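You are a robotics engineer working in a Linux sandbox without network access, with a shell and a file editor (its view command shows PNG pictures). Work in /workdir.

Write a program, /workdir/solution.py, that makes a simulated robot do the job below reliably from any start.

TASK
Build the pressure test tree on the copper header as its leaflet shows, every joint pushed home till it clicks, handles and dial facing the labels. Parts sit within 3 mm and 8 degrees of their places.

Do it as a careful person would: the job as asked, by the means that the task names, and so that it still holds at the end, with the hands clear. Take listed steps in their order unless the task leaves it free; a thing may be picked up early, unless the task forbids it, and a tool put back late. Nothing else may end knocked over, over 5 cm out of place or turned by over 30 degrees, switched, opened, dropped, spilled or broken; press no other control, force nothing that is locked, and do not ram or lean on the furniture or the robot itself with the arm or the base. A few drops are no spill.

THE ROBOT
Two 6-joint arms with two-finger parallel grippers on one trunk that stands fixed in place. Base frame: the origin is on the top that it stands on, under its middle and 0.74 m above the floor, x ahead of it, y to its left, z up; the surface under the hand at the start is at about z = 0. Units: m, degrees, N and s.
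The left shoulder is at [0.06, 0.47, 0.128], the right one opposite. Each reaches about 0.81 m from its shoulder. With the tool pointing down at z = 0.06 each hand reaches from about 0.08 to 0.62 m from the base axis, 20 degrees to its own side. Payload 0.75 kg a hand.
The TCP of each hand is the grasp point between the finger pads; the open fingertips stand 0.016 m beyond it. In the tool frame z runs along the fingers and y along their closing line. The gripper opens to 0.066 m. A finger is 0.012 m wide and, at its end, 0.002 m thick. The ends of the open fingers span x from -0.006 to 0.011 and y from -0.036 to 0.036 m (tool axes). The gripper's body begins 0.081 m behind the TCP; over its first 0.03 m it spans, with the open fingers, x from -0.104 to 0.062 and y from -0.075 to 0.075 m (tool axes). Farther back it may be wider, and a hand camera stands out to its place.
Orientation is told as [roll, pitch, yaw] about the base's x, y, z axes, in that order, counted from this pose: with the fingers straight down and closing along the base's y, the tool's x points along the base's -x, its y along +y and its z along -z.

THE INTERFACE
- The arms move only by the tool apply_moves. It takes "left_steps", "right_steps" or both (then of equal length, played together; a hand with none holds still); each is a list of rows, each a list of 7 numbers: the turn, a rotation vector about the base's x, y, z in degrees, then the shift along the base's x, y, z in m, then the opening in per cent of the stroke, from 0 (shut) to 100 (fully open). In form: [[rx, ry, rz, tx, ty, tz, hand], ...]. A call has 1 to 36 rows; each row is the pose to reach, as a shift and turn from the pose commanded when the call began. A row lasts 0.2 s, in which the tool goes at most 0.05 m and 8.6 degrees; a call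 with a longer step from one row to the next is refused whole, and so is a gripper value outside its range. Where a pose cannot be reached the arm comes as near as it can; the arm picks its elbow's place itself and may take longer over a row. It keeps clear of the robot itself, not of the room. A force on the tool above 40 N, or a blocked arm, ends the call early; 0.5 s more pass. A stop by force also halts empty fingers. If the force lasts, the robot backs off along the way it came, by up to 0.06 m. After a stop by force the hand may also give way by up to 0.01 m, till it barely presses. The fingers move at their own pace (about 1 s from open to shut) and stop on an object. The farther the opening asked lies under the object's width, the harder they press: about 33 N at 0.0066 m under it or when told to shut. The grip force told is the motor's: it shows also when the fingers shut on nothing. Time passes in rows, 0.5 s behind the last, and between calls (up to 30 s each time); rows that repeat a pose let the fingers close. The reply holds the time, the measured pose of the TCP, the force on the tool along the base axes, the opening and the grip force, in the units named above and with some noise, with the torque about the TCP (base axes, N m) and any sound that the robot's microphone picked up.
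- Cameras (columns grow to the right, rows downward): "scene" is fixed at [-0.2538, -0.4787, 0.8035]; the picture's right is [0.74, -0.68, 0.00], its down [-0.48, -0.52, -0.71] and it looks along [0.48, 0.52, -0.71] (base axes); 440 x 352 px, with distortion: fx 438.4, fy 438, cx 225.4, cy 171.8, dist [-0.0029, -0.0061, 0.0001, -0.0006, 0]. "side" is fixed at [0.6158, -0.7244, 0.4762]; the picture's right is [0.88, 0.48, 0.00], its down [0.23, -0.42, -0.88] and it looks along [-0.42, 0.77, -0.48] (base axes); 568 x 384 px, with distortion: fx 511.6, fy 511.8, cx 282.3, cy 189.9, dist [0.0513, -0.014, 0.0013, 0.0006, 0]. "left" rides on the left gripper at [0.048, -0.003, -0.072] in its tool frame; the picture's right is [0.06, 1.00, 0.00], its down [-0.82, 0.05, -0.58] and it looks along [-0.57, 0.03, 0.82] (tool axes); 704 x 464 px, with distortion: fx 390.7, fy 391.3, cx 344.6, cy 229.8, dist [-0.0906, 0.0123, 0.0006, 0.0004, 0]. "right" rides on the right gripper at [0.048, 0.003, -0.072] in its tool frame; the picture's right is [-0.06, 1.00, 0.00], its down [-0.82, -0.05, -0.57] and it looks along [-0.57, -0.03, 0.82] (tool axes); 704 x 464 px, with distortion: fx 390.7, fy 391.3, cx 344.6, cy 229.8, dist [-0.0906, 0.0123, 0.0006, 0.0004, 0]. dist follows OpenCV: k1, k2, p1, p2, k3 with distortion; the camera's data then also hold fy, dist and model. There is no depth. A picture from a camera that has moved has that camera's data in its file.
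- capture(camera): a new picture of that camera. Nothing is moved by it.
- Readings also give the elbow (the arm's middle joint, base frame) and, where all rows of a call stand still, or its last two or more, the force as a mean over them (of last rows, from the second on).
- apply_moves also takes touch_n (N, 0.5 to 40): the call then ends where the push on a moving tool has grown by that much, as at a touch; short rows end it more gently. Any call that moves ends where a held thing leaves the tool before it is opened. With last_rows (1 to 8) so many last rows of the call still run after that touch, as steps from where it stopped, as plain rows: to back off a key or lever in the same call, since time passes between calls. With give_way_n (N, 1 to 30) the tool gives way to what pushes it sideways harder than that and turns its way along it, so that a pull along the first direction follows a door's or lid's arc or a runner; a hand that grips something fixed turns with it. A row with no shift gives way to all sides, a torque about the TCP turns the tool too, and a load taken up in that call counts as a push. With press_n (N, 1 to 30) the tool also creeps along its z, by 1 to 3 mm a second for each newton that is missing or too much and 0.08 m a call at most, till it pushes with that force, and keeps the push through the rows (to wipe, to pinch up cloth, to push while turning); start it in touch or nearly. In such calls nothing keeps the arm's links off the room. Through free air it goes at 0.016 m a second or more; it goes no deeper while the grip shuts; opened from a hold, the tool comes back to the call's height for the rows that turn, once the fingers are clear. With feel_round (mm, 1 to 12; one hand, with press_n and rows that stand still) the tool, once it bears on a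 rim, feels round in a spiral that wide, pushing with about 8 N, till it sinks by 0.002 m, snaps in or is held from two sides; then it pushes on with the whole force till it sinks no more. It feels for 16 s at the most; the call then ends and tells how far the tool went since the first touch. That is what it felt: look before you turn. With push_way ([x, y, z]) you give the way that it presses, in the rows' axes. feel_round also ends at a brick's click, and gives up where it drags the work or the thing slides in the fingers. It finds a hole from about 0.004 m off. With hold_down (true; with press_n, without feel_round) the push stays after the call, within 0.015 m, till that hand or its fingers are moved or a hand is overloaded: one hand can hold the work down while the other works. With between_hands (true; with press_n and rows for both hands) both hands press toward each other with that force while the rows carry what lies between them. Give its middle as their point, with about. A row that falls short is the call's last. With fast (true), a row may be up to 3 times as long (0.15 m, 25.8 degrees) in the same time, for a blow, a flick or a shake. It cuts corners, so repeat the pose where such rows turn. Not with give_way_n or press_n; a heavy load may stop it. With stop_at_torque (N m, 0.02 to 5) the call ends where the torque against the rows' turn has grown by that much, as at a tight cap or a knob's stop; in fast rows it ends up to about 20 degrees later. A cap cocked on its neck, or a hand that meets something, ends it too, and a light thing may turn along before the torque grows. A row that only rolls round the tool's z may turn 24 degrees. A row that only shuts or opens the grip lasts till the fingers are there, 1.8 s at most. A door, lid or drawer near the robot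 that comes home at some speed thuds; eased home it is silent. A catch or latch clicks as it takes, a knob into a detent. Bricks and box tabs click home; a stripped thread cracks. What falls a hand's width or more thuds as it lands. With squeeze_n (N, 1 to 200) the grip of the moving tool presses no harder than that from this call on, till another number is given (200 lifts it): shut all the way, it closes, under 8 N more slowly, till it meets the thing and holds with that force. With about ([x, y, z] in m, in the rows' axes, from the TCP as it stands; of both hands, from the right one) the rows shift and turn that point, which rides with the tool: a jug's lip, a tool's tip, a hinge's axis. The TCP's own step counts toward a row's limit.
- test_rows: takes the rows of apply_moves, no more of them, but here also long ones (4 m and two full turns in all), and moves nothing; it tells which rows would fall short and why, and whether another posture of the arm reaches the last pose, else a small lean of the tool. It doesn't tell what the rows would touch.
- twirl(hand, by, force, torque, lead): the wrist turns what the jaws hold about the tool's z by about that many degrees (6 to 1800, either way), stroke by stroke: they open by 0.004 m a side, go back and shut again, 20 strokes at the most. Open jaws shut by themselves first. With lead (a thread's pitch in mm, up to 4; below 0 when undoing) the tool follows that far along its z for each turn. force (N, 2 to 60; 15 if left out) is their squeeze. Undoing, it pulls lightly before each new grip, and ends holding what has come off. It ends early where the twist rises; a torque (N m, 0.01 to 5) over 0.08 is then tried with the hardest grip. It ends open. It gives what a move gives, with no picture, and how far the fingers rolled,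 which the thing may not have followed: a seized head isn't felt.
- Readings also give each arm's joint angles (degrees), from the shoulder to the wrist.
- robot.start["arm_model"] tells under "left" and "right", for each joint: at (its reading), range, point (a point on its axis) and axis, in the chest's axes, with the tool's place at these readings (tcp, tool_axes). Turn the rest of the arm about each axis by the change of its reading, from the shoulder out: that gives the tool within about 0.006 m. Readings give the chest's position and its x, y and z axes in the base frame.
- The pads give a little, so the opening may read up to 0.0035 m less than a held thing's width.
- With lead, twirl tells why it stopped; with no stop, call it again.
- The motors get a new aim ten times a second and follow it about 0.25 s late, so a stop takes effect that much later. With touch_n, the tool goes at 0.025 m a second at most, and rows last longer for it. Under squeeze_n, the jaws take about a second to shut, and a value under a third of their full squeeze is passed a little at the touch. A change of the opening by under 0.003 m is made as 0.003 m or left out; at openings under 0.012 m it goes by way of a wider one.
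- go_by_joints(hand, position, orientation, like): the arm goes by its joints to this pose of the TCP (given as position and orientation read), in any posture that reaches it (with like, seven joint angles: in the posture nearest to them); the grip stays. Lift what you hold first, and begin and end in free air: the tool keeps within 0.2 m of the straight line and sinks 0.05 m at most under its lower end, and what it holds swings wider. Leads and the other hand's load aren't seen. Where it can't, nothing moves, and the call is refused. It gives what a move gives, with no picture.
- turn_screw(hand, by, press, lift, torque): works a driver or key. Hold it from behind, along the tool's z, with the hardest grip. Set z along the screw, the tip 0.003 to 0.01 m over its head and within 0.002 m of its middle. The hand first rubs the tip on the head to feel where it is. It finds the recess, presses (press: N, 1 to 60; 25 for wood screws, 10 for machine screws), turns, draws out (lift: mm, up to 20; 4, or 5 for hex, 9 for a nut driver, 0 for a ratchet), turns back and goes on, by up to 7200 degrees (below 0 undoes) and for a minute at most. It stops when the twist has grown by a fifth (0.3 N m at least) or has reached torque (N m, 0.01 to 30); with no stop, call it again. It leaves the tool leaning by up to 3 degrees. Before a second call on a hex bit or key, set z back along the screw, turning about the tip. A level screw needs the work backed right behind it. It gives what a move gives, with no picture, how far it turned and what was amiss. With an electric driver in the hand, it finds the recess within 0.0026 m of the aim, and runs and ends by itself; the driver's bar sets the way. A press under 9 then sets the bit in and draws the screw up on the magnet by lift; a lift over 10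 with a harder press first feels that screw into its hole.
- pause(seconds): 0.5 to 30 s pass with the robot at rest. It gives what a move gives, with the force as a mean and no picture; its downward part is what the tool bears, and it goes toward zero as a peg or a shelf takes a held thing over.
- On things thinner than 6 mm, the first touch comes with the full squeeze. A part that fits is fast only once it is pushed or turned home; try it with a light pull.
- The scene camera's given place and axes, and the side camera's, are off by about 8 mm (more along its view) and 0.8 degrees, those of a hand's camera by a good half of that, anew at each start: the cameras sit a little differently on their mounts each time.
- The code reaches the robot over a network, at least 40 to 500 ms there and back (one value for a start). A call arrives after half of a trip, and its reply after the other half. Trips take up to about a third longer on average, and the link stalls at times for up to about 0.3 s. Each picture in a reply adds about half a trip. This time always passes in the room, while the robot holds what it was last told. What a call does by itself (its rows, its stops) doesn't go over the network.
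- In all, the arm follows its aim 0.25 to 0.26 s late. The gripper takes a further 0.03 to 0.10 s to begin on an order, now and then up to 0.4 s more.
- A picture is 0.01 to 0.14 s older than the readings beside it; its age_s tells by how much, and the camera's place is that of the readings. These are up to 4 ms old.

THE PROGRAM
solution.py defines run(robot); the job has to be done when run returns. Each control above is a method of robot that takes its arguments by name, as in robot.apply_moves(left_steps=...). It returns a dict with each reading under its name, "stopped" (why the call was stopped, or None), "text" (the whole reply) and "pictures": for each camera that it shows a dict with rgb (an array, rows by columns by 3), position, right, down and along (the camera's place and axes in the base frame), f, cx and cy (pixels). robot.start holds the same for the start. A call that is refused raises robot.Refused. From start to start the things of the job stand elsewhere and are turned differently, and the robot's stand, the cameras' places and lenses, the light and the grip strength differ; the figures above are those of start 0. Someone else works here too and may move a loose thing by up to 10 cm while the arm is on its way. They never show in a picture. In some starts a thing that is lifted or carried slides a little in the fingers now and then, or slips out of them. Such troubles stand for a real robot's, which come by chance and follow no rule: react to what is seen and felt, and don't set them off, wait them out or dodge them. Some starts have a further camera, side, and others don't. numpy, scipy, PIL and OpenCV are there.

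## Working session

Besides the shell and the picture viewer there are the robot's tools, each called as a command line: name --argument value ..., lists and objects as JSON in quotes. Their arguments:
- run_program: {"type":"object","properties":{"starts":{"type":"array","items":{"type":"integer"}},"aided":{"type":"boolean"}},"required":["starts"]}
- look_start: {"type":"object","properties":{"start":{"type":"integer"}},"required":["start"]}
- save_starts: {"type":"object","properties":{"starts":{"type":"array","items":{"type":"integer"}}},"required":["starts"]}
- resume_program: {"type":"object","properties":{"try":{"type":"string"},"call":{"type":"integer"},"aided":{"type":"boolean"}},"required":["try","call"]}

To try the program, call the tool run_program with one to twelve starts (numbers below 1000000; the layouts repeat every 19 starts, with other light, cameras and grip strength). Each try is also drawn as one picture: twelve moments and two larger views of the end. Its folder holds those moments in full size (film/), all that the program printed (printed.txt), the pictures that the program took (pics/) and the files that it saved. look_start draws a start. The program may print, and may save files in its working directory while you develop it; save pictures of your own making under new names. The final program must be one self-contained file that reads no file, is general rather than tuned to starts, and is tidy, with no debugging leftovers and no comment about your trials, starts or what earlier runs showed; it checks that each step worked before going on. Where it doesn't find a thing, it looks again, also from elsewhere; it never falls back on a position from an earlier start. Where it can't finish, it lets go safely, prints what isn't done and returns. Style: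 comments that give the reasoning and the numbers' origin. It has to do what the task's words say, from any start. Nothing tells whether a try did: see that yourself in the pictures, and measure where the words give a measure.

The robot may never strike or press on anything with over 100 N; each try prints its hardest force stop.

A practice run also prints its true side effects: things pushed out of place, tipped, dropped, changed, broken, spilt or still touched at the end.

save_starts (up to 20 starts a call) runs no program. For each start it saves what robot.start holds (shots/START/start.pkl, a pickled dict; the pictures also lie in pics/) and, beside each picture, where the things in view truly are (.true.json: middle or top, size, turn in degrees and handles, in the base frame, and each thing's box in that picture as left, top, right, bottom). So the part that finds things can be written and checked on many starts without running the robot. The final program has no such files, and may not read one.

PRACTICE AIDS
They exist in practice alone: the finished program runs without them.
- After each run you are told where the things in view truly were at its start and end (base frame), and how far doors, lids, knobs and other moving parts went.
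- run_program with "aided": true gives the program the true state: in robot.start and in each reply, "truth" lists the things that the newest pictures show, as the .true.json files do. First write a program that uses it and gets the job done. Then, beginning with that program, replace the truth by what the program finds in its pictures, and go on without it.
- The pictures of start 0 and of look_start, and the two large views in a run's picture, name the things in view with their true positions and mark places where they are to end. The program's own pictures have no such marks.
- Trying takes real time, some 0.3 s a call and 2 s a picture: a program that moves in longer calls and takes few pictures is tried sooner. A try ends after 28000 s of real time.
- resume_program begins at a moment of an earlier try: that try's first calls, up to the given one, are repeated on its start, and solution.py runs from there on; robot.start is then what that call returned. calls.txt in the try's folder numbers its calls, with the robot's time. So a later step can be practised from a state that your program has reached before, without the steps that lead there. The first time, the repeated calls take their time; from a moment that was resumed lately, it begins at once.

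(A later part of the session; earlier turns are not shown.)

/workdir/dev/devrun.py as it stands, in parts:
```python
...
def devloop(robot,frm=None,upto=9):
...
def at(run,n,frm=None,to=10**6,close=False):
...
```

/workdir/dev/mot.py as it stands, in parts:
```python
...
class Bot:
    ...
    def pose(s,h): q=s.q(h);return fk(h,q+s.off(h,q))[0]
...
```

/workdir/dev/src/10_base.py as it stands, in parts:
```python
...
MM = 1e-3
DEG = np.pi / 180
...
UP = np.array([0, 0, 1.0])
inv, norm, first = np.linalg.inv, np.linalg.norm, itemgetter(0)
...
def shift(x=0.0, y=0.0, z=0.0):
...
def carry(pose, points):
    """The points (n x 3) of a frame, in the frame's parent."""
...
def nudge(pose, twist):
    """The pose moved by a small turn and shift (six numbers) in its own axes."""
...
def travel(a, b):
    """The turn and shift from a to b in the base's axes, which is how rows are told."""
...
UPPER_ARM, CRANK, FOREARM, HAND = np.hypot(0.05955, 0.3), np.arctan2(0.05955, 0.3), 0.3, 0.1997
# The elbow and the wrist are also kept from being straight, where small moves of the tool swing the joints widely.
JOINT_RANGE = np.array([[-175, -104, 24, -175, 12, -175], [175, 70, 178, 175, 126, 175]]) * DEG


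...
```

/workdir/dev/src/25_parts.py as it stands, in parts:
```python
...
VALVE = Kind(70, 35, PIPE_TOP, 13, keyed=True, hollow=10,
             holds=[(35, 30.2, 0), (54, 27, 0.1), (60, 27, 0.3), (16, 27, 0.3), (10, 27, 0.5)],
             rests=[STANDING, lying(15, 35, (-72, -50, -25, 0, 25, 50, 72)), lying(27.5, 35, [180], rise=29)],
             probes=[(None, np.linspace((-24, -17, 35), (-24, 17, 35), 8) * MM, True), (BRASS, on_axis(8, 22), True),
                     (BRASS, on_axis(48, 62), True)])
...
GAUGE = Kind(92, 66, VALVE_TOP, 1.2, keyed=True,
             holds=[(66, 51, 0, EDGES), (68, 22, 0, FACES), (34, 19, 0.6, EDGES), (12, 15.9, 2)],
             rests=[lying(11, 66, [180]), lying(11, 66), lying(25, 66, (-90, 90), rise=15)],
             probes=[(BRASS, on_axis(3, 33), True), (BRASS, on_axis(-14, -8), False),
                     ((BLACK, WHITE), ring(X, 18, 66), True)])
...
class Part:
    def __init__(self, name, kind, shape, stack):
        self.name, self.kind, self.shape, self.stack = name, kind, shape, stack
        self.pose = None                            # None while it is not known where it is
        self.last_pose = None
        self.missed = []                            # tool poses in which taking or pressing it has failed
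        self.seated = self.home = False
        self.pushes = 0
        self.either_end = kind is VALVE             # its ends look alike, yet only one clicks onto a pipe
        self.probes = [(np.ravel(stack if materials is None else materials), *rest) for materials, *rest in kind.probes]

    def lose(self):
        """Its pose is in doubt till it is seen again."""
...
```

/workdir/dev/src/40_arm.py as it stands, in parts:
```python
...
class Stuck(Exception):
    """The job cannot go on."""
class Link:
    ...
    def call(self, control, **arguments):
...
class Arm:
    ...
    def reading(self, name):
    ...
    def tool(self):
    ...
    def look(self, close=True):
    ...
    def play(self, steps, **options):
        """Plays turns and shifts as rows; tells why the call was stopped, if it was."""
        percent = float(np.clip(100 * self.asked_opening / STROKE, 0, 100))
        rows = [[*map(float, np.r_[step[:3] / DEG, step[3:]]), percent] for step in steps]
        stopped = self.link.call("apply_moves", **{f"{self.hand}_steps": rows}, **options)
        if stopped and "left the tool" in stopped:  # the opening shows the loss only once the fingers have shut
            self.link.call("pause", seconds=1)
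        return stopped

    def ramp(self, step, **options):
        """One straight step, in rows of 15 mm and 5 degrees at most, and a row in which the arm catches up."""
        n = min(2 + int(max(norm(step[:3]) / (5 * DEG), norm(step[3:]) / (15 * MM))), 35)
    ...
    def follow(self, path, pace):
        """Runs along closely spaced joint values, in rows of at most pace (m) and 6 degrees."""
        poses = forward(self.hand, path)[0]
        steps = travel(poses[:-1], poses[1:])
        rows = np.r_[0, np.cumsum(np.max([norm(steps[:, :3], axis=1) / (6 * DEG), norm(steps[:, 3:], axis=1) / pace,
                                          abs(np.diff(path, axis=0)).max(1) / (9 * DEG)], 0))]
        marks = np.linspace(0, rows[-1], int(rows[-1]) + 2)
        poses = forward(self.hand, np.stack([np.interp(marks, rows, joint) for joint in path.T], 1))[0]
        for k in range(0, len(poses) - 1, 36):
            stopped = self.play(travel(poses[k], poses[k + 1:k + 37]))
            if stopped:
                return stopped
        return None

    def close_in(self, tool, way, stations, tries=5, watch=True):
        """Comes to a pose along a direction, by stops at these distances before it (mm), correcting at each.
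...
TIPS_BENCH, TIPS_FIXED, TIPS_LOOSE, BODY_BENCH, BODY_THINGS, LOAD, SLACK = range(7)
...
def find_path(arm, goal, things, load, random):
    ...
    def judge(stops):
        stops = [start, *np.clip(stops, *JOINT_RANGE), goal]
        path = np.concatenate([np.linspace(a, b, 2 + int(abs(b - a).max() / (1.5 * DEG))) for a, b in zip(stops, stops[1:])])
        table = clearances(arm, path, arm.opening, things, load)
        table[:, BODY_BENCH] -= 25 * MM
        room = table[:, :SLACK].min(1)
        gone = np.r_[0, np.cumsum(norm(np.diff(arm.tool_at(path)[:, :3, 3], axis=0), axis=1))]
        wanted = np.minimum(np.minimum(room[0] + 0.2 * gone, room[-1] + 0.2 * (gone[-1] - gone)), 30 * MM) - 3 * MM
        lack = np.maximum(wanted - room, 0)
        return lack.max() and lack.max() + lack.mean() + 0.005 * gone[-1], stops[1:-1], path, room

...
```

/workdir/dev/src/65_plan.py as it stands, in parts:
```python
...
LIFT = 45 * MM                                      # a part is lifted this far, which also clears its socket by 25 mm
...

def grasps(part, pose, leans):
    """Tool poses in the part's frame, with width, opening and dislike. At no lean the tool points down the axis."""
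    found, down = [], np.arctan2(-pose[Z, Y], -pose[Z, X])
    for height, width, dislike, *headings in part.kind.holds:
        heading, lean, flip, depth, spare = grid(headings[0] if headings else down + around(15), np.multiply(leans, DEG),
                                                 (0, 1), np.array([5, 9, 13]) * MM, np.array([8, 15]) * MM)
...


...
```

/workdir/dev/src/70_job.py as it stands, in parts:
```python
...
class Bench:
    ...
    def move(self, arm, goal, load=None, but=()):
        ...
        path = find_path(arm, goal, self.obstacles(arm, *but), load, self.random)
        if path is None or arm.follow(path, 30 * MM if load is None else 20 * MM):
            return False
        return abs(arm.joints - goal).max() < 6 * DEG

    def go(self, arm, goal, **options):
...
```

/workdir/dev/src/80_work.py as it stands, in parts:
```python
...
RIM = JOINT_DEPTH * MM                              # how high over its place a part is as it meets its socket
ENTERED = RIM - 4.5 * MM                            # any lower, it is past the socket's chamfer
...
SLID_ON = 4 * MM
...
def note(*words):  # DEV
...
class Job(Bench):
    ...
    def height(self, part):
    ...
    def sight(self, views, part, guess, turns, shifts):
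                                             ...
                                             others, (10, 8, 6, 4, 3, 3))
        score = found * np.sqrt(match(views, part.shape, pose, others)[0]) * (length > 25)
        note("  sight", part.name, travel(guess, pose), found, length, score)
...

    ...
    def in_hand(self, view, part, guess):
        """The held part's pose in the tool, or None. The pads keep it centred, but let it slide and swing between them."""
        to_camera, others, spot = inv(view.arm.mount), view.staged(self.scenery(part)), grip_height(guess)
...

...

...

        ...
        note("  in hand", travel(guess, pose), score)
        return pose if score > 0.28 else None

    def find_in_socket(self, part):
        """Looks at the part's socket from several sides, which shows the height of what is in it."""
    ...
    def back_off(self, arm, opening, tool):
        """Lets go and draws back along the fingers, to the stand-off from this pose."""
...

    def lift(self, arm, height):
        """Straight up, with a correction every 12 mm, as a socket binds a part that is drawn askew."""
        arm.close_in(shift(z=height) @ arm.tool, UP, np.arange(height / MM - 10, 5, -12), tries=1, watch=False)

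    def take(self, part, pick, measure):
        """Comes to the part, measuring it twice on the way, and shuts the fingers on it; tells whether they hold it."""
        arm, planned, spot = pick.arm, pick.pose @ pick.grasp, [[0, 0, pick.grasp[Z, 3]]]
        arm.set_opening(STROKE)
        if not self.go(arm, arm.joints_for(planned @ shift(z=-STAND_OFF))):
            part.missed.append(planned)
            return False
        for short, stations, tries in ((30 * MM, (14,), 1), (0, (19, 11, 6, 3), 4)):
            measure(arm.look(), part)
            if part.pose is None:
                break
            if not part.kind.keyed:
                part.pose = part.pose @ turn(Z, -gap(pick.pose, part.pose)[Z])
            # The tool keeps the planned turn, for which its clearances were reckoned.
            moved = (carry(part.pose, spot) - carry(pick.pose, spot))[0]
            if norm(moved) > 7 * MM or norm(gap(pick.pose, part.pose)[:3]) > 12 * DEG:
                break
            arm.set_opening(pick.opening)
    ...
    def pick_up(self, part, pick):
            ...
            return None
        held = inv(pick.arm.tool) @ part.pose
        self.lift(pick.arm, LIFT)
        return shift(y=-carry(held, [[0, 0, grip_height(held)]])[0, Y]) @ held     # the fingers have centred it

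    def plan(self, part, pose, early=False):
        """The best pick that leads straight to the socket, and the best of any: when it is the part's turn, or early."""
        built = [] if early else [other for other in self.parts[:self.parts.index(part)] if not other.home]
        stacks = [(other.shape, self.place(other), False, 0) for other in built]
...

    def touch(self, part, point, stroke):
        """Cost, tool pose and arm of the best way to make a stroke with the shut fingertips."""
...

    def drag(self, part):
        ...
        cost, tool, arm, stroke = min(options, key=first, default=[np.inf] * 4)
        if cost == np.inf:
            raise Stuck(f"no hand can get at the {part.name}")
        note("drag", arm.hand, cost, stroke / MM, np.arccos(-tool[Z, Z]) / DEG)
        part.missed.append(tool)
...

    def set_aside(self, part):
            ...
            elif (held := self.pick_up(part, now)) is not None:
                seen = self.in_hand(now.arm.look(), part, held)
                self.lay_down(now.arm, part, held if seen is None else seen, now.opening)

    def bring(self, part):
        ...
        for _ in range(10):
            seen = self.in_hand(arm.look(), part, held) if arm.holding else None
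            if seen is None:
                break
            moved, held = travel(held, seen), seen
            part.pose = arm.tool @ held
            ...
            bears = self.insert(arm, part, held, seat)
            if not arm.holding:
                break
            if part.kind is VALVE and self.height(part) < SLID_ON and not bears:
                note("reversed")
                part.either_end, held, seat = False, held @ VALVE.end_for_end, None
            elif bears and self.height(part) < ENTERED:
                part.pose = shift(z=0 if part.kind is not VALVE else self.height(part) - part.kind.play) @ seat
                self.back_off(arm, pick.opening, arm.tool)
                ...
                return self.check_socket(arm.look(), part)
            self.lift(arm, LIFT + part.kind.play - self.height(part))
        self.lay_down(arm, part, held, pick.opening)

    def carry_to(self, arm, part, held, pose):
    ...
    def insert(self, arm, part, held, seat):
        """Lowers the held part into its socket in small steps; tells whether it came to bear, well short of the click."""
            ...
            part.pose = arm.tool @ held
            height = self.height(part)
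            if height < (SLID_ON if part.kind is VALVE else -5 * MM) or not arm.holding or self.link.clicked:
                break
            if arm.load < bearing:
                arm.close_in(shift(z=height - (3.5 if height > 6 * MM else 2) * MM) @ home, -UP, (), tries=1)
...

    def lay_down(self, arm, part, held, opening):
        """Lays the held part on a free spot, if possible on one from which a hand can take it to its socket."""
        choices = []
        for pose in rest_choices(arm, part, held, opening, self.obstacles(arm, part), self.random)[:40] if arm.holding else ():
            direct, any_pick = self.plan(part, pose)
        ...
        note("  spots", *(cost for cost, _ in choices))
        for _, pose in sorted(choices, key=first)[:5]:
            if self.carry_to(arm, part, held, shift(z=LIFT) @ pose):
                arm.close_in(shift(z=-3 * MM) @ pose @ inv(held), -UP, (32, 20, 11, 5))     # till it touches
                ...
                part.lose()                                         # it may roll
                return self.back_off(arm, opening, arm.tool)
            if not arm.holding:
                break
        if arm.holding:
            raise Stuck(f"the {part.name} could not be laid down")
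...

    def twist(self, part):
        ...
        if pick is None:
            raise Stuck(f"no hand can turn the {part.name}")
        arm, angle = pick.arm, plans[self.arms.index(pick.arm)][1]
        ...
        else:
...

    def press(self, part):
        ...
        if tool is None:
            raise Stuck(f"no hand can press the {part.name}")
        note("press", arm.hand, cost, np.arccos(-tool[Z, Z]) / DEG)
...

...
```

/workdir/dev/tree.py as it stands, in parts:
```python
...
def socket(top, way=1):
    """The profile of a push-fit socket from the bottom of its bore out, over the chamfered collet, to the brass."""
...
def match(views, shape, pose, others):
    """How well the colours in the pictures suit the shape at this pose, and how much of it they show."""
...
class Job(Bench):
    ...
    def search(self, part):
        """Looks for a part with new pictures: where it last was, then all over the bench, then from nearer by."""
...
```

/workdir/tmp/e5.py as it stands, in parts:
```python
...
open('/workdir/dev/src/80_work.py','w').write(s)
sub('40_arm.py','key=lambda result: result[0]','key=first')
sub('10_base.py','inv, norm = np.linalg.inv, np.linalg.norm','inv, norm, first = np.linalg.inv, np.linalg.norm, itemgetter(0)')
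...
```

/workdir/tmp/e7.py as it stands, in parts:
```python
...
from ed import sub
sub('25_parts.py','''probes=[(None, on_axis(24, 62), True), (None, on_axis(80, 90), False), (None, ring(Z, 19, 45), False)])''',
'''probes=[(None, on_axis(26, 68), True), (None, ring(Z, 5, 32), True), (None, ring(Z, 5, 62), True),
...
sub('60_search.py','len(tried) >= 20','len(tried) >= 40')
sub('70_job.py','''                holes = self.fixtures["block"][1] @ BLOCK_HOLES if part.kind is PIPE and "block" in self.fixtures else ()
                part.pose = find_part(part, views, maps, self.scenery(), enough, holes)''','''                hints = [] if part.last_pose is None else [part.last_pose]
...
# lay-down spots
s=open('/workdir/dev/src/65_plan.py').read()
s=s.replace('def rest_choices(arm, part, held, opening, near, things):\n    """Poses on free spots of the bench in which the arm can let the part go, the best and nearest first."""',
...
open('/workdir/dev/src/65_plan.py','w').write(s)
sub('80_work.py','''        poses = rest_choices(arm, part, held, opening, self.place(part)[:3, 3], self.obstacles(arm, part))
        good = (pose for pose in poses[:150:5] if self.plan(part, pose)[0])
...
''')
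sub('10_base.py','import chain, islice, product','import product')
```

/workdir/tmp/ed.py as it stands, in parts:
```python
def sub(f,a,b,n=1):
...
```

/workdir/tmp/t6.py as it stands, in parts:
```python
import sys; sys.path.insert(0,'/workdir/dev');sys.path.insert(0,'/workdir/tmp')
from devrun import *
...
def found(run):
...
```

```bash
cd /workdir; export OMP_NUM_THREADS=1 OPENBLAS_NUM_THREADS=1; cat > tmp/e1.py <<'EOF'
import sys; sys.path.insert(0,'/workdir/tmp')
from ed import sub
sub('10_base.py','''# The elbow and the wrist are also kept from being straight, where small moves of the tool swing the joints widely.
JOINT_RANGE = np.array([[-175, -104, 24,''','''# The elbow and the wrist are also kept from being straight, where small moves of the tool swing the joints widely.
# At 33 degrees the elbow has 11 mm of reach to spare, about as much as the command lies off the tool.
JOINT_RANGE = np.array([[-175, -104, 33,''')
sub('40_arm.py','''            self.link.call("pause", seconds=1)
        return stopped
''','''            self.link.call("pause", seconds=1)
        elif "out of reach" in self.link.readings["text"]:      # this ends a call too, but is not told as a stop
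            return "out of reach"
        return stopped
''')
sub('40_arm.py','''        """Runs along closely spaced joint values, in rows of at most pace (m) and 6 degrees."""''',
'''        """Runs along closely spaced joint values, in rows of at most pace (m) and 6 degrees; tells whether it arrived."""''')
sub('40_arm.py','''            stopped = self.play(travel(poses[k], poses[k + 1:k + 37]))
            if stopped:
                return stopped
        return None
''','''            stretch = poses[k + 1:k + 37]
            stopped = self.play(travel(poses[k], stretch))
            astray = travel(stretch[-1], self.read_pose)
            if stopped or norm(astray[:3]) > 6 * DEG or norm(astray[3:]) > 35 * MM:     # more than any change of sag
                return False
        return True
''')
sub('40_arm.py','''        room = table[:, :SLACK].min(1)
''','''        spare_reach = (UPPER_ARM + FOREARM) * (1 - np.cos((path[:, 2] - CRANK) / 2))
        room = np.minimum(table[:, :SLACK].min(1), spare_reach)
''')
sub('70_job.py','''        if path is None or arm.follow(path, 30 * MM if load is None else 20 * MM):
            return False
        return abs(arm.joints - goal).max() < 6 * DEG
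''','''        return path is not None and arm.follow(path, 30 * MM if load is None else 20 * MM)
''')
sub('80_work.py','''    def lift(self, arm, height):
        """Straight up, with a correction every 12 mm, as a socket binds a part that is drawn askew."""
        arm.close_in(shift(z=height) @ arm.tool, UP, np.arange(height / MM - 10, 5, -12), tries=1, watch=False)
''','''    def lift(self, arm, height):
        arm.close_in(shift(z=height) @ arm.tool, UP, (20,), tries=1, watch=False)

    def draw_out(self, arm, part, depth, opening):
        """Draws the held part up out of a hole, or lets go of it if it jams; tells whether it came.

        The shoulder starts late, by its play, which tilts the tool, and a part jams at 2 degrees. So each step aims
        only 4 mm above where the tool has got to.
        """
        start = arm.tool
        for _ in range(25):
            risen = (arm.tool - start)[Z, 3]
            if risen > depth:
                return True
            if arm.close_in(shift(z=risen + 4 * MM) @ start, UP, (), tries=1):
                break
            note("  drawn", travel(start, arm.tool), arm.reading("wrist_force"))
        part.lose()
        self.back_off(arm, opening, arm.tool)
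        return False
''')
sub('80_work.py','''        held = inv(pick.arm.tool) @ part.pose
        self.lift(pick.arm, LIFT)
        return''','''        held, depth = inv(pick.arm.tool) @ part.pose, RIM * (abs(part.pose[Z, Z]) > 0.9)
        if depth and not self.draw_out(pick.arm, part, depth, pick.opening):
            return None
        self.lift(pick.arm, LIFT - depth)
        return''')
sub('80_work.py','''        built = [] if early''','''        pose = flattened(pose) if part.kind is GAUGE else pose
        built = [] if early''')
sub('65_plan.py','''def grasps(part, pose, leans):''','''def flattened(pose):
    """A gauge that seems to lie nearly flat does so: its bright bezel blends with the bench, which feigns a lean."""
    up, middle = pose[:3, X] * np.sign(pose[Z, X]), carry(pose, [UP * GAUGE.middle])[0]
    if up[Z] < np.cos(12 * DEG) or middle[Z] > 16 * MM:
        return pose
    return nudge(shift(*middle[:2], 11 * MM), np.r_[np.cross(up, UP), 0, 0, 0]) @ shift(*-middle) @ pose


def grasps(part, pose, leans):''')
sub('80_work.py','''        """The held part's pose in the tool, or None. The pads keep it centred, but let it slide and swing between them."""''',
'''        """The held part's pose in the tool, as far as the picture shows it.

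        The pads keep it centred, but let it slide and swing between them.
        """''')
sub('80_work.py','''        return pose if score > 0.28 else None

    def find_in_socket''','''        return pose if score > 0.28 else guess

    def find_in_socket''')
sub('80_work.py','''                seen = self.in_hand(now.arm.look(), part, held)
                self.lay_down(now.arm, part, held if seen is None else seen, now.opening)
''','''                self.lay_down(part, now, self.in_hand(now.arm.look(), part, held))
''')
sub('80_work.py','''            seen = self.in_hand(arm.look(), part, held) if arm.holding else None
            if seen is None:
                break
''','''            if not arm.holding:
                break
            seen = self.in_hand(arm.look(), part, held)
''')
sub('80_work.py','''            self.lift(arm, LIFT + part.kind.play - self.height(part))
        self.lay_down(arm, part, held, pick.opening)
''','''            if not self.draw_out(arm, part, RIM - height, pick.opening):
                return
            self.lift(arm, LIFT + part.kind.play - max(RIM, height))
        self.lay_down(part, pick, held)
''')
sub('80_work.py','''            if not arm.holding:
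                break
            if part.kind is VALVE and self.height(part) < SLID_ON and not bears:''','''            height = self.height(part)
            if not arm.holding:
                break
            if part.kind is VALVE and height < SLID_ON and not bears:''')
sub('80_work.py','''            elif bears and self.height(part) < ENTERED:
                part.pose = shift(z=0 if part.kind is not VALVE else self.height(part) - part.kind.play) @ seat''',
'''            elif bears and height < ENTERED:
                part.pose = shift(z=height - part.kind.play) @ seat if part.kind is VALVE else seat''')
sub('80_work.py','''    def lay_down(self, arm, part, held, opening):
        """Lays the held part on a free spot, if possible on one from which a hand can take it to its socket."""
        choices = []
''','''    def lay_down(self, part, pick, held):
        """Lays the held part on a free spot, if possible on one from which a hand can take it to its socket.

        Failing that, it goes back to where it was taken from.
        """
        arm, opening, choices = pick.arm, pick.opening, []
''')
sub('80_work.py','''        for _, pose in sorted(choices, key=first)[:5]:
            if self.carry_to(arm, part, held, shift(z=LIFT) @ pose):''','''        for _, pose in [*sorted(choices, key=first)[:5], (0, pick.pose @ pick.grasp @ held)]:
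            if arm.holding and self.carry_to(arm, part, held, shift(z=LIFT) @ pose):''')
sub('80_work.py','''                return self.back_off(arm, opening, arm.tool)
            if not arm.holding:
                break
''','''                return self.back_off(arm, opening, arm.tool)
''')
sub('80_work.py',"score = found * np.sqrt(match(views, part.shape, pose, others)[0]) * (length > 25)","score = found * np.sqrt(match(views, part.shape, pose, others)[0]) * (length > 15)")
sub('80_work.py','''        if cost == np.inf:
            raise Stuck(f"no hand can get at the {part.name}")
''','''        if cost == np.inf:
            return self.think_again(part, "get at")
''')
sub('80_work.py','''            raise Stuck(f"no hand can turn the {part.name}")''','''            return self.think_again(part, "turn")''')
sub('80_work.py','''            raise Stuck(f"no hand can press the {part.name}")''','''            return self.think_again(part, "press")''')
sub('80_work.py','''    def touch(self, part, point, stroke):''','''    def think_again(self, part, deed):
        """No plan was found. The part may have been measured wrong, so it is looked for anew, twice at most."""
        part.dead_ends += 1
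        if part.dead_ends > 2:
            raise Stuck(f"no hand can {deed} the {part.name}")
        note("THINK AGAIN", deed)
        part.lose()

    def touch(self, part, point, stroke):''')
sub('25_parts.py',"self.pushes = 0","self.pushes = self.dead_ends = 0")
EOF
python tmp/e1.py && sh dev/build.sh && python - <<'EOF'
import sys; sys.path.insert(0,'/workdir/dev')
from devrun import *
job,views,truth=at('026_start29',717,10**6,717)
g=job.parts[7];print(flattened(g.pose),[p and p.cost for p in job.plan(g,g.pose)])
EOF
cat tmp/t6.py
```

```text
[[ 0.   -0.48 -0.88  0.19]
 [-0.    0.88 -0.48 -0.05]
 [ 1.    0.    0.    0.01]
 [ 0.    0.    0.    1.  ]] [np.float64(2.1019203154171673), np.float64(0.6375)]
import sys; sys.path.insert(0,'/workdir/dev');sys.path.insert(0,'/workdir/tmp')
from devrun import *
from mont import mont
def found(run):
    job,views,truth=offline(run);f,b,poses=pickle.load(open(f'/workdir/runs/{run}/found.pkl','rb'))
    G={'trunk':TRUNK,'header':HEADER,'block':PIPE_BLOCK,'strip':PEG_STRIP,'leaflet':LEAFLET}
    job.fixtures={k:(G[k],v[1]) for k,v in f.items()};job.bounds=b[:4]+[(NEXT_JOB,job.header)]
    for p,q in zip(job.parts,poses): p.pose=q
    return job,views,truth
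if __name__=='__main__':
  ims=[]
  for run,k in (('016_start8',5),('017_start24',8),('017_start25',8),('017_start29',7),('017_start20',7),('017_start31',6)):
    job,views,truth=found(run);p=job.parts[k];out=[]
    for j in range(k+1):
        if j in (0,3,4,5,6,7,8) or j==k:
            d,a=job.plan(p,p.pose);out.append(f'{j}:{d and round(d.cost,1)}/{a and round(a.cost,1)}')
        q=job.parts[j]
        if j<k: q.pose=job.place(q);q.seated=q.home=True
    print(run,p.name,p.middle()-job.header[:3,3],*out,flush=True)
    v=min((v for v in views if v.shows(p.middle())),key=lambda v:norm(p.middle()-v.camera[:3,3])/abs(v.camera[2,2])+norm(v.lens.project(carry(inv(v.camera),[p.middle()]))[0]-[352,150])/2000)
    ims.append(draw(v,[(p.shape,p.pose)]))
  cv2.imwrite('tmp/m.png',mont(ims,3,.7))
```

```bash
cd /workdir; cat dev/rec.py; cat > solution.py <<'EOF'
import sys; sys.path.insert(0,'/workdir/dev')
from devrun import *
def run(robot): quiet(robot)
EOF
cat >> dev/devrun.py <<'EOF'
def quiet(robot,*a,**k):
    "full log to log.txt, short summary to stdout"
    import contextlib,re,traceback
    with open('log.txt','w') as f,contextlib.redirect_stdout(f):
        try: devloop(robot,*a,**k)
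        except Exception: traceback.print_exc(file=f)
    s=open('log.txt').read()
    c=lambda w:len(re.findall(w,s))
    print(' '.join(f'{n}:{c(w)}' for n,w in dict(bring='== bring',search='== search',laid='\nlaid',drag='== drag',twist='== twist',press='== press',felt='felt',rev='reversed',slip='left the tool',nopush='pushed False',touched='touched').items() if c(w)))
    for l in s.split('\n'):
        if re.search('STUCK|THINK|blocked|limit at|Traceback|Error|missing ..[a-z]|out of reach',l): print(l.strip()[:110])
    print(c('home True'),'home')
EOF
```

```text
import pickle,numpy as np
class Rec:
    "dev wrapper: logs every reply"
    def __init__(s,robot,n=0):
        s._r=robot;s.n=n;s.truth={};s.start=robot.start;s.Refused=robot.Refused;s.log=[("start",{"n":n},robot.start)];s.f=open('log.pkl','wb');s._w(s.log[0])
    def _w(s,e): pickle.dump(e,s.f);s.f.flush()
    def __getattr__(s,n):
        def f(**k):
            r=getattr(s._r,n)(**k);s._w((n,k,r));s.n+=1
            s.truth.update({t['name'].replace(' push-fit','').replace(' riser','').replace('hammer ','').replace('test gauge','gauge').replace('air fill ',''):t for t in r.get('truth') or []})
            if r.get('stopped') or r.get('heard'): print(f'   ! call {s.n}',str(r.get('stopped'))[:150],'heard',r.get('heard'))
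            return r
        return f
def load(p):
    out=[]
    with open(p+'/log.pkl','rb') as f:
        while True:
            try: out.append(pickle.load(f))
            except EOFError: return out
```

run_program --starts '[1,2,3,4,6,7,8,12,18,25,29,31]' --aided true

```text
start 1: the program ran to its end; ended at 1586 s after 779 calls; force stops 0; side effects: none; picture: runs/027_start1/film.png
truly, at the start (base frame, m): red riser pipe middle [0.29, -0.092, 0.036], turned -90.0 degrees; red push-fit valve middle [0.21, 0.029, 0.017], turned -36.0 degrees; hammer arrestor middle [0.12, 0.081, 0.013], turned -141.0 degrees; blue riser pipe middle [0.22, -0.092, 0.036], turned -90.0 degrees; blue push-fit valve middle [0.428, 0.106, 0.02], turned 10.0 degrees; test gauge middle [0.281, -0.265, 0.011], turned 81.0 degrees; white riser pipe middle [0.36, -0.092, 0.036], turned -90.0 degrees; white push-fit valve middle [0.328, 0.381, 0.017], turned -173.0 degrees; air fill nipple middle [0.409, 0.002, 0.011], turned 8.0 degrees; pressure test tree leaflet middle [0.575, 0.07, 0.133], turned -88.0 degrees; shower trim plate middle [0.285, -0.38, 0.017], turned -90.0 degrees; shower lever middle [0.43, -0.388, 0.018], turned 180.0 degrees
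truly, at the end (base frame, m): red riser pipe middle [0.3, 0.185, 0.083], turned -48.0 degrees; red push-fit valve middle [0.293, 0.185, 0.132], turned -89.0 degrees; hammer arrestor middle [0.3, 0.185, 0.195], turned -140.0 degrees; blue riser pipe middle [0.3, 0.1, 0.083], turned -53.0 degrees; blue push-fit valve middle [0.293, 0.101, 0.132], turned -92.0 degrees; test gauge middle [0.3, 0.102, 0.192], turned -91.0 degrees; white riser pipe middle [0.3, 0.015, 0.083], turned -118.0 degrees; white push-fit valve middle [0.293, 0.015, 0.132], turned -90.0 degrees; air fill nipple middle [0.3, 0.015, 0.18], turned 110.0 degrees; shower trim plate middle [0.284, -0.382, 0.017], turned -89.0 degrees; shower lever middle [0.43, -0.388, 0.018], turned 180.0 degrees; shower valve leaflet middle [0.589, -0.62, 0.133], turned -90.0 degrees; chrome sleeve middle [0.368, -0.8, 0.025], turned -90.0 degrees
bring:10 search:4 laid:1 twist:4 press:11 felt:1 rev:1
9 home

start 2: the program ran to its end; ended at 252 s after 122 calls; force stops 0; side effects: none; picture: runs/027_start2/film.png
truly, at the start (base frame, m): red riser pipe middle [0.29, 0.008, 0.036], turned -90.0 degrees; red push-fit valve middle [0.399, 0.439, 0.02], turned -164.0 degrees; hammer arrestor middle [0.408, -0.128, 0.013], turned -176.0 degrees; blue riser pipe middle [0.22, 0.008, 0.036], turned -90.0 degrees; blue push-fit valve middle [0.078, 0.21, 0.02], turned 138.0 degrees; test gauge middle [0.168, 0.143, 0.011], turned -49.0 degrees; white riser pipe middle [0.36, 0.008, 0.036], turned -90.0 degrees; white push-fit valve middle [0.106, 0.277, 0.02], turned -169.0 degrees; air fill nipple middle [0.421, 0.088, 0.011], turned -44.0 degrees; pressure test tree leaflet middle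 [0.589, 0.2, 0.133], turned -90.0 degrees; shower trim plate middle [0.285, -0.28, 0.017], turned -90.0 degrees; shower lever middle [0.43, -0.288, 0.018], turned 180.0 degrees
truly, at the end (base frame, m): red riser pipe middle [0.29, 0.008, 0.036], turned -90.0 degrees; red push-fit valve middle [0.399, 0.439, 0.02], turned -164.0 degrees; hammer arrestor middle [0.408, -0.128, 0.013], turned -176.0 degrees; blue riser pipe middle [0.22, 0.008, 0.036], turned -90.0 degrees; blue push-fit valve middle [0.078, 0.21, 0.02], turned 138.0 degrees; test gauge middle [0.168, 0.143, 0.011], turned -49.0 degrees; white riser pipe middle [0.36, 0.008, 0.036], turned -90.0 degrees; white push-fit valve middle [0.106, 0.277, 0.02], turned -169.0 degrees; air fill nipple middle [0.421, 0.088, 0.011], turned -44.0 degrees; shower trim plate middle [0.285, -0.28, 0.017], turned -90.0 degrees; shower lever middle [0.43, -0.288, 0.018], turned 180.0 degrees; chrome sleeve middle [0.368, -0.7, 0.025], turned -90.0 degrees; shower valve leaflet middle [0.589, -0.52, 0.133], turned -90.0 degrees; pressure test tree leaflet middle [0.589, 0.2, 0.133], turned -90.0 degrees

STUCK the header was not found
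0 home

start 3: the program ran to its end; ended at 1448 s after 787 calls; force stops 0; side effects: none; picture: runs/027_start3/film.png
truly, at the start (base frame, m): red riser pipe middle [0.29, -0.142, 0.036], turned -90.0 degrees; red push-fit valve middle [0.429, -0.015, 0.019], turned 124.0 degrees; hammer arrestor middle [0.402, 0.029, 0.013], turned 176.0 degrees; blue riser pipe middle [0.22, -0.142, 0.036], turned -90.0 degrees; blue push-fit valve middle [0.342, 0.313, 0.018], turned -63.0 degrees; test gauge middle [0.221, -0.275, 0.011], turned -58.0 degrees; white riser pipe middle [0.36, -0.142, 0.036], turned -90.0 degrees; white push-fit valve middle [0.137, 0.34, 0.02], turned 158.0 degrees; air fill nipple middle [0.079, -0.128, 0.011], turned -20.0 degrees; pressure test tree leaflet middle [0.589, 0.05, 0.133], turned -90.0 degrees; shower trim plate middle [0.285, -0.43, 0.017], turned -90.0 degrees; shower lever middle [0.43, -0.437, 0.018], turned 180.0 degrees
truly, at the end (base frame, m): red riser pipe middle [0.3, 0.135, 0.083], turned -94.0 degrees; red push-fit valve middle [0.293, 0.135, 0.132], turned -90.0 degrees; hammer arrestor middle [0.3, 0.135, 0.195], turned 152.0 degrees; blue riser pipe middle [0.3, 0.05, 0.083], turned -156.0 degrees; blue push-fit valve middle [0.293, 0.05, 0.132], turned -90.0 degrees; test gauge middle [0.3, 0.05, 0.192], turned -91.0 degrees; white riser pipe middle [0.3, -0.035, 0.083], turned -73.0 degrees; white push-fit valve middle [0.293, -0.035, 0.132], turned -90.0 degrees; air fill nipple middle [0.3, -0.035, 0.18], turned -134.0 degrees; shower trim plate middle [0.285, -0.43, 0.017], turned -90.0 degrees; shower lever middle [0.43, -0.437, 0.018], turned 180.0 degrees; shower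 valve leaflet middle [0.589, -0.67, 0.133], turned -90.0 degrees
bring:14 search:2 laid:1 twist:4 press:9 felt:2 rev:1 touched:3
9 home

start 4: the program ran to its end; ended at 1870 s after 898 calls; force stops 0; side effects: none; picture: runs/027_start4/film.png
truly, at the start (base frame, m): red riser pipe middle [0.29, -0.242, 0.036], turned -90.0 degrees; red push-fit valve middle [0.158, 0.093, 0.017], turned -7.0 degrees; hammer arrestor middle [0.422, -0.13, 0.013], turned 121.0 degrees; blue riser pipe middle [0.22, -0.242, 0.036], turned -90.0 degrees; blue push-fit valve middle [0.416, 0.143, 0.02], turned -90.0 degrees; test gauge middle [0.261, -0.381, 0.011], turned -56.0 degrees; white riser pipe middle [0.36, -0.242, 0.036], turned -90.0 degrees; white push-fit valve middle [0.179, -0.075, 0.017], turned 2.0 degrees; air fill nipple middle [0.402, -0.07, 0.011], turned -93.0 degrees; pressure test tree leaflet middle [0.589, -0.05, 0.133], turned -90.0 degrees; shower trim plate middle [0.285, -0.53, 0.017], turned -90.0 degrees
truly, at the end (base frame, m): red riser pipe middle [0.3, 0.035, 0.083], turned -85.0 degrees; red push-fit valve middle [0.293, 0.035, 0.132], turned -92.0 degrees; hammer arrestor middle [0.3, 0.035, 0.195], turned -133.0 degrees; blue riser pipe middle [0.3, -0.05, 0.083], turned -85.0 degrees; blue push-fit valve middle [0.293, -0.05, 0.132], turned -89.0 degrees; test gauge middle [0.3, -0.051, 0.192], turned -94.0 degrees; white riser pipe middle [0.3, -0.135, 0.083], turned -83.0 degrees; white push-fit valve middle [0.294, -0.135, 0.132], turned -89.0 degrees; air fill nipple middle [0.3, -0.135, 0.18], turned -145.0 degrees; shower trim plate middle [0.285, -0.53, 0.017], turned -90.0 degrees; shower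 lever middle [0.43, -0.538, 0.018], turned 180.0 degrees
bring:15 search:7 laid:2 twist:1 press:10 felt:3 rev:2 slip:2
9 home

start 6: the program ran to its end; ended at 1280 s after 762 calls; force stops 0; side effects: none; picture: runs/027_start6/film.png
truly, at the start (base frame, m): red riser pipe middle [0.29, -0.142, 0.036], turned -90.0 degrees; red push-fit valve middle [0.167, 0.1, 0.02], turned 54.0 degrees; hammer arrestor middle [0.34, -0.272, 0.013], turned 141.0 degrees; blue riser pipe middle [0.22, -0.142, 0.036], turned -90.0 degrees; blue push-fit valve middle [0.106, 0.27, 0.02], turned 122.0 degrees; test gauge middle [0.254, -0.282, 0.011], turned 7.0 degrees; white riser pipe middle [0.36, -0.142, 0.036], turned -90.0 degrees; white push-fit valve middle [0.402, 0.251, 0.02], turned 179.0 degrees; air fill nipple middle [0.218, -0.012, 0.011], turned 166.0 degrees; pressure test tree leaflet middle [0.574, 0.045, 0.133], turned -90.0 degrees; shower trim plate middle [0.285, -0.43, 0.017], turned -90.0 degrees; shower lever middle [0.43, -0.438, 0.018], turned 180.0 degrees
truly, at the end (base frame, m): red riser pipe middle [0.3, 0.135, 0.083], turned -109.0 degrees; red push-fit valve middle [0.293, 0.135, 0.132], turned -92.0 degrees; hammer arrestor middle [0.3, 0.135, 0.195], turned -116.0 degrees; blue riser pipe middle [0.3, 0.05, 0.083], turned -158.0 degrees; blue push-fit valve middle [0.293, 0.051, 0.132], turned -92.0 degrees; test gauge middle [0.3, 0.052, 0.192], turned -89.0 degrees; white riser pipe middle [0.3, -0.035, 0.083], turned -112.0 degrees; white push-fit valve middle [0.293, -0.036, 0.132], turned -87.0 degrees; air fill nipple middle [0.299, -0.036, 0.18], turned -139.0 degrees; shower trim plate middle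 [0.285, -0.43, 0.017], turned -90.0 degrees; shower lever middle [0.43, -0.438, 0.018], turned 180.0 degrees; shower valve leaflet middle [0.589, -0.67, 0.133], turned -90.0 degrees
bring:11 search:4 laid:1 twist:2 press:10 felt:3 slip:1
9 home

start 7: the program ran to its end; ended at 1217 s after 695 calls; force stops 0; side effects: none; picture: runs/027_start7/film.png
truly, at the start (base frame, m): red riser pipe middle [0.29, -0.092, 0.036], turned -90.0 degrees; red push-fit valve middle [0.184, 0.077, 0.02], turned 107.0 degrees; hammer arrestor middle [0.097, -0.248, 0.013], turned -144.0 degrees; blue riser pipe middle [0.22, -0.092, 0.036], turned -90.0 degrees; blue push-fit valve middle [0.24, 0.345, 0.026], turned 126.0 degrees; test gauge middle [0.138, -0.106, 0.011], turned -54.0 degrees; white riser pipe middle [0.36, -0.092, 0.036], turned -90.0 degrees; white push-fit valve middle [0.085, 0.16, 0.02], turned 176.0 degrees; air fill nipple middle [0.128, 0.005, 0.011], turned 110.0 degrees; pressure test tree leaflet middle [0.536, 0.185, 0.133], turned -90.0 degrees; shower trim plate middle [0.285, -0.38, 0.017], turned -90.0 degrees; shower lever middle [0.43, -0.388, 0.018], turned 180.0 degrees
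truly, at the end (base frame, m): red riser pipe middle [0.3, 0.185, 0.083], turned -122.0 degrees; red push-fit valve middle [0.293, 0.185, 0.132], turned -91.0 degrees; hammer arrestor middle [0.299, 0.185, 0.195], turned -102.0 degrees; blue riser pipe middle [0.3, 0.1, 0.083], turned -57.0 degrees; blue push-fit valve middle [0.293, 0.1, 0.132], turned -90.0 degrees; test gauge middle [0.3, 0.1, 0.192], turned -91.0 degrees; white riser pipe middle [0.3, 0.015, 0.083], turned -75.0 degrees; white push-fit valve middle [0.293, 0.015, 0.132], turned -90.0 degrees; air fill nipple middle [0.3, 0.015, 0.18], turned 116.0 degrees; shower trim plate middle [0.285, -0.38, 0.017], turned -90.0 degrees; shower lever middle [0.43, -0.388, 0.018], turned 180.0 degrees; shower valve leaflet middle [0.589, -0.62, 0.133], turned -90.0 degrees; pressure test tree leaflet middle [0.536, 0.185, 0.133], turned -90.0 degrees; chrome sleeve middle [0.368, -0.8, 0.025], turned -90.0 degrees
bring:9 search:2 twist:2 press:10 felt:4
9 home

start 8: the program ran to its end; ended at 1346 s after 807 calls; force stops 0; side effects: none; picture: runs/027_start8/film.png
truly, at the start (base frame, m): red riser pipe middle [0.29, -0.092, 0.036], turned -90.0 degrees; red push-fit valve middle [0.424, 0.299, 0.021], turned 9.0 degrees; hammer arrestor middle [0.144, -0.004, 0.013], turned 171.0 degrees; blue riser pipe middle [0.22, -0.092, 0.036], turned -90.0 degrees; blue push-fit valve middle [0.087, 0.216, 0.02], turned -146.0 degrees; test gauge middle [0.172, 0.151, 0.011], turned 142.0 degrees; white riser pipe middle [0.36, -0.092, 0.036], turned -90.0 degrees; white push-fit valve middle [0.385, 0.073, 0.017], turned 71.0 degrees; air fill nipple middle [0.183, -0.208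, 0.011], turned 110.0 degrees; pressure test tree leaflet middle [0.541, 0.03, 0.133], turned -90.0 degrees; shower trim plate middle [0.285, -0.38, 0.017], turned -90.0 degrees; shower lever middle [0.43, -0.388, 0.018], turned 180.0 degrees
truly, at the end (base frame, m): red riser pipe middle [0.3, 0.185, 0.083], turned -46.0 degrees; red push-fit valve middle [0.293, 0.186, 0.132], turned -94.0 degrees; hammer arrestor middle [0.299, 0.186, 0.195], turned 112.0 degrees; blue riser pipe middle [0.3, 0.1, 0.083], turned -147.0 degrees; blue push-fit valve middle [0.293, 0.1, 0.132], turned -91.0 degrees; test gauge middle [0.299, 0.101, 0.192], turned -89.0 degrees; white riser pipe middle [0.3, 0.015, 0.083], turned -150.0 degrees; white push-fit valve middle [0.294, 0.015, 0.132], turned -91.0 degrees; air fill nipple middle [0.301, 0.014, 0.18], turned 113.0 degrees; shower trim plate middle [0.285, -0.38, 0.017], turned -90.0 degrees; shower lever middle [0.43, -0.388, 0.018], turned 180.0 degrees; shower valve leaflet middle [0.589, -0.62, 0.133], turned -90.0 degrees; chrome sleeve middle [0.368, -0.8, 0.025], turned -90.0 degrees
bring:10 search:2 laid:2 twist:4 press:9 felt:4 rev:1
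9 home

start 12: the program ran to its end; ended at 1875 s after 996 calls; force stops 1, the hardest at 44 N; side effects: none; picture: runs/027_start12/film.png
truly, at the start (base frame, m): red riser pipe middle [0.29, -0.192, 0.036], turned -90.0 degrees; red push-fit valve middle [0.342, 0.308, 0.017], turned 123.0 degrees; hammer arrestor middle [0.379, 0.041, 0.013], turned 147.0 degrees; blue riser pipe middle [0.22, -0.192, 0.036], turned -90.0 degrees; blue push-fit valve middle [0.215, 0.063, 0.029], turned 38.0 degrees; test gauge middle [0.178, -0.316, 0.011], turned -127.0 degrees; white riser pipe middle [0.36, -0.192, 0.036], turned -90.0 degrees; white push-fit valve middle [0.437, -0.066, 0.02], turned -47.0 degrees; air fill nipple middle [0.469, -0.202, 0.011], turned 99.0 degrees; pressure test tree leaflet middle [0.564, 0.072, 0.133], turned -87.0 degrees; shower trim plate middle [0.285, -0.48, 0.017], turned -90.0 degrees; shower lever middle [0.43, -0.488, 0.018], turned 180.0 degrees
truly, at the end (base frame, m): red riser pipe middle [0.3, 0.085, 0.083], turned -83.0 degrees; red push-fit valve middle [0.294, 0.084, 0.132], turned -81.0 degrees; hammer arrestor middle [0.3, 0.086, 0.195], turned -178.0 degrees; blue riser pipe middle [0.3, 0.0, 0.083], turned -20.0 degrees; blue push-fit valve middle [0.293, 0.001, 0.132], turned -93.0 degrees; test gauge middle [0.3, 0.001, 0.192], turned -90.0 degrees; white riser pipe middle [0.3, -0.085, 0.083], turned -77.0 degrees; white push-fit valve middle [0.293, -0.086, 0.132], turned -87.0 degrees; air fill nipple middle [0.299, -0.085, 0.18], turned 102.0 degrees; shower trim plate middle [0.285, -0.48, 0.017], turned -90.0 degrees; shower lever middle [0.43, -0.488, 0.018], turned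 180.0 degrees; shower valve leaflet middle [0.589, -0.72, 0.133], turned -90.0 degrees
bring:12 search:7 laid:3 twist:3 press:10 felt:13 rev:2 nopush:1
! call 492 stopped in row 3 (left hand): the force on the tool passed its limit at 44 N (the readings are from
9 home

start 18: the program ran to its end; ended at 1628 s after 805 calls; force stops 0; side effects: none; picture: runs/027_start18/film.png
truly, at the start (base frame, m): red riser pipe middle [0.29, -0.242, 0.036], turned -90.0 degrees; red push-fit valve middle [0.4, -0.07, 0.02], turned 138.0 degrees; hammer arrestor middle [0.429, -0.3, 0.013], turned -36.0 degrees; blue riser pipe middle [0.22, -0.242, 0.036], turned -90.0 degrees; blue push-fit valve middle [0.22, 0.078, 0.02], turned 1.0 degrees; test gauge middle [0.148, -0.079, 0.011], turned 162.0 degrees; white riser pipe middle [0.36, -0.242, 0.036], turned -90.0 degrees; white push-fit valve middle [0.373, 0.087, 0.021], turned 68.0 degrees; air fill nipple middle [0.166, -0.296, 0.011], turned 165.0 degrees; shower trim plate middle [0.285, -0.53, 0.017], turned -90.0 degrees; shower lever middle [0.43, -0.538, 0.018], turned 180.0 degrees
truly, at the end (base frame, m): red riser pipe middle [0.3, 0.035, 0.083], turned -78.0 degrees; red push-fit valve middle [0.293, 0.035, 0.132], turned -92.0 degrees; hammer arrestor middle [0.3, 0.035, 0.195], turned -164.0 degrees; blue riser pipe middle [0.3, -0.05, 0.083], turned -71.0 degrees; blue push-fit valve middle [0.293, -0.05, 0.132], turned -88.0 degrees; test gauge middle [0.299, -0.051, 0.192], turned -91.0 degrees; white riser pipe middle [0.3, -0.135, 0.083], turned -89.0 degrees; white push-fit valve middle [0.293, -0.135, 0.132], turned -91.0 degrees; air fill nipple middle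 [0.299, -0.136, 0.18], turned -153.0 degrees; shower trim plate middle [0.285, -0.53, 0.017], turned -90.0 degrees; shower lever middle [0.43, -0.538, 0.018], turned 180.0 degrees
bring:11 search:2 laid:2 twist:3 press:9 felt:2 rev:2
9 home

start 25: the program ran to its end; ended at 1568 s after 935 calls; force stops 0; side effects: none; picture: runs/027_start25/film.png
truly, at the start (base frame, m): red riser pipe middle [0.29, -0.142, 0.036], turned -90.0 degrees; red push-fit valve middle [0.167, 0.1, 0.02], turned 54.0 degrees; hammer arrestor middle [0.34, -0.272, 0.013], turned 141.0 degrees; blue riser pipe middle [0.22, -0.142, 0.036], turned -90.0 degrees; blue push-fit valve middle [0.106, 0.27, 0.02], turned 122.0 degrees; test gauge middle [0.254, -0.282, 0.011], turned 7.0 degrees; white riser pipe middle [0.36, -0.142, 0.036], turned -90.0 degrees; white push-fit valve middle [0.402, 0.251, 0.02], turned 179.0 degrees; air fill nipple middle [0.218, -0.012, 0.011], turned 166.0 degrees; shower lever middle [0.43, -0.438, 0.018], turned 180.0 degrees; shower trim plate middle [0.285, -0.43, 0.017], turned -90.0 degrees; pressure test tree leaflet middle [0.574, 0.045, 0.133], turned -90.0 degrees; shower valve leaflet middle [0.589, -0.67, 0.133], turned -90.0 degrees
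truly, at the end (base frame, m): red riser pipe middle [0.3, 0.135, 0.083], turned -113.0 degrees; red push-fit valve middle [0.293, 0.135, 0.132], turned -89.0 degrees; hammer arrestor middle [0.3, 0.135, 0.195], turned -125.0 degrees; blue riser pipe middle [0.3, 0.05, 0.083], turned -50.0 degrees; blue push-fit valve middle [0.294, 0.05, 0.132], turned -91.0 degrees; test gauge middle [0.3, 0.051, 0.192], turned -90.0 degrees; white riser pipe middle [0.3, -0.035, 0.083], turned -140.0 degrees; white push-fit valve middle [0.293, -0.035, 0.132], turned -89.0 degrees; air fill nipple middle [0.3, -0.035, 0.18], turned 105.0 degrees; shower trim plate middle [0.285, -0.43, 0.017], turned -90.0 degrees; shower lever middle [0.43, -0.438, 0.018], turned 180.0 degrees; shower valve leaflet middle [0.589, -0.67, 0.133], turned -90.0 degrees
bring:21 search:5 laid:2 twist:1 press:9 felt:3 rev:1 slip:3 touched:9
9 home

start 29: the program ran to its end; ended at 1360 s after 778 calls; force stops 1, the hardest at 42 N; side effects: none; picture: runs/027_start29/film.png
truly, at the start (base frame, m): red riser pipe middle [0.29, -0.192, 0.036], turned -90.0 degrees; red push-fit valve middle [0.392, 0.317, 0.02], turned 36.0 degrees; hammer arrestor middle [0.191, 0.039, 0.013], turned 49.0 degrees; blue riser pipe middle [0.22, -0.192, 0.036], turned -90.0 degrees; blue push-fit valve middle [0.381, 0.155, 0.019], turned 131.0 degrees; test gauge middle [0.37, 0.034, 0.011], turned 20.0 degrees; white riser pipe middle [0.36, -0.192, 0.036], turned -90.0 degrees; white push-fit valve middle [0.121, 0.197, 0.017], turned 118.0 degrees; air fill nipple middle [0.396, -0.092, 0.011], turned -11.0 degrees; pressure test tree leaflet middle [0.578, -0.027, 0.133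], turned -88.0 degrees; shower trim plate middle [0.285, -0.48, 0.017], turned -90.0 degrees; shower lever middle [0.43, -0.488, 0.018], turned 180.0 degrees
truly, at the end (base frame, m): red riser pipe middle [0.3, 0.085, 0.083], turned -87.0 degrees; red push-fit valve middle [0.293, 0.085, 0.132], turned -91.0 degrees; hammer arrestor middle [0.3, 0.085, 0.195], turned 72.0 degrees; blue riser pipe middle [0.3, 0.0, 0.083], turned -49.0 degrees; blue push-fit valve middle [0.294, 0.001, 0.133], turned -93.0 degrees; test gauge middle [0.3, 0.01, 0.204], turned -138.0 degrees; white riser pipe middle [0.3, -0.085, 0.083], turned -78.0 degrees; white push-fit valve middle [0.294, -0.085, 0.133], turned -91.0 degrees; air fill nipple middle [0.396, -0.092, 0.011], turned -11.0 degrees; shower trim plate middle [0.285, -0.48, 0.017], turned -90.0 degrees; shower lever middle [0.43, -0.488, 0.018], turned 180.0 degrees; shower valve leaflet middle [0.589, -0.72, 0.133], turned -90.0 degrees
bring:9 search:3 drag:1 twist:3 press:7 felt:2
! call 649 stopped in row 17 (right hand): the force on the tool passed its limit at 42 N (the readings are fr
STUCK the gauge was not found
7 home

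start 31: the program ran to its end; ended at 1876 s after 1099 calls; force stops 0; side effects: none; picture: runs/027_start31/film.png
truly, at the start (base frame, m): red riser pipe middle [0.29, -0.192, 0.036], turned -90.0 degrees; red push-fit valve middle [0.342, 0.308, 0.017], turned 123.0 degrees; hammer arrestor middle [0.379, 0.041, 0.013], turned 147.0 degrees; blue riser pipe middle [0.22, -0.192, 0.036], turned -90.0 degrees; blue push-fit valve middle [0.215, 0.063, 0.029], turned 38.0 degrees; test gauge middle [0.178, -0.316, 0.011], turned -127.0 degrees; white riser pipe middle [0.36, -0.192, 0.036], turned -90.0 degrees; white push-fit valve middle [0.437, -0.066, 0.02], turned -47.0 degrees; air fill nipple middle [0.469, -0.202, 0.011], turned 99.0 degrees; pressure test tree leaflet middle [0.564, 0.072, 0.133], turned -87.0 degrees; shower trim plate middle [0.285, -0.48, 0.017], turned -90.0 degrees; shower lever middle [0.43, -0.488, 0.018], turned 180.0 degrees
truly, at the end (base frame, m): red riser pipe middle [0.3, 0.085, 0.083], turned -98.0 degrees; red push-fit valve middle [0.293, 0.085, 0.132], turned -86.0 degrees; hammer arrestor middle [0.3, 0.085, 0.195], turned -168.0 degrees; blue riser pipe middle [0.3, 0.0, 0.083], turned -57.0 degrees; blue push-fit valve middle [0.293, 0.0, 0.132], turned -89.0 degrees; test gauge middle [0.298, 0.0, 0.192], turned -90.0 degrees; white riser pipe middle [0.3, -0.085, 0.083], turned -77.0 degrees; white push-fit valve middle [0.293, -0.086, 0.132], turned -90.0 degrees; air fill nipple middle [0.299, -0.087, 0.18], turned 93.0 degrees; shower trim plate middle [0.285, -0.48, 0.017], turned -90.0 degrees; shower lever middle [0.43, -0.488, 0.018], turned 180.0 degrees; shower valve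 leaflet middle [0.589, -0.72, 0.133], turned -90.0 degrees
bring:12 search:4 laid:3 twist:8 press:9 felt:12 rev:2 nopush:1
9 home
```

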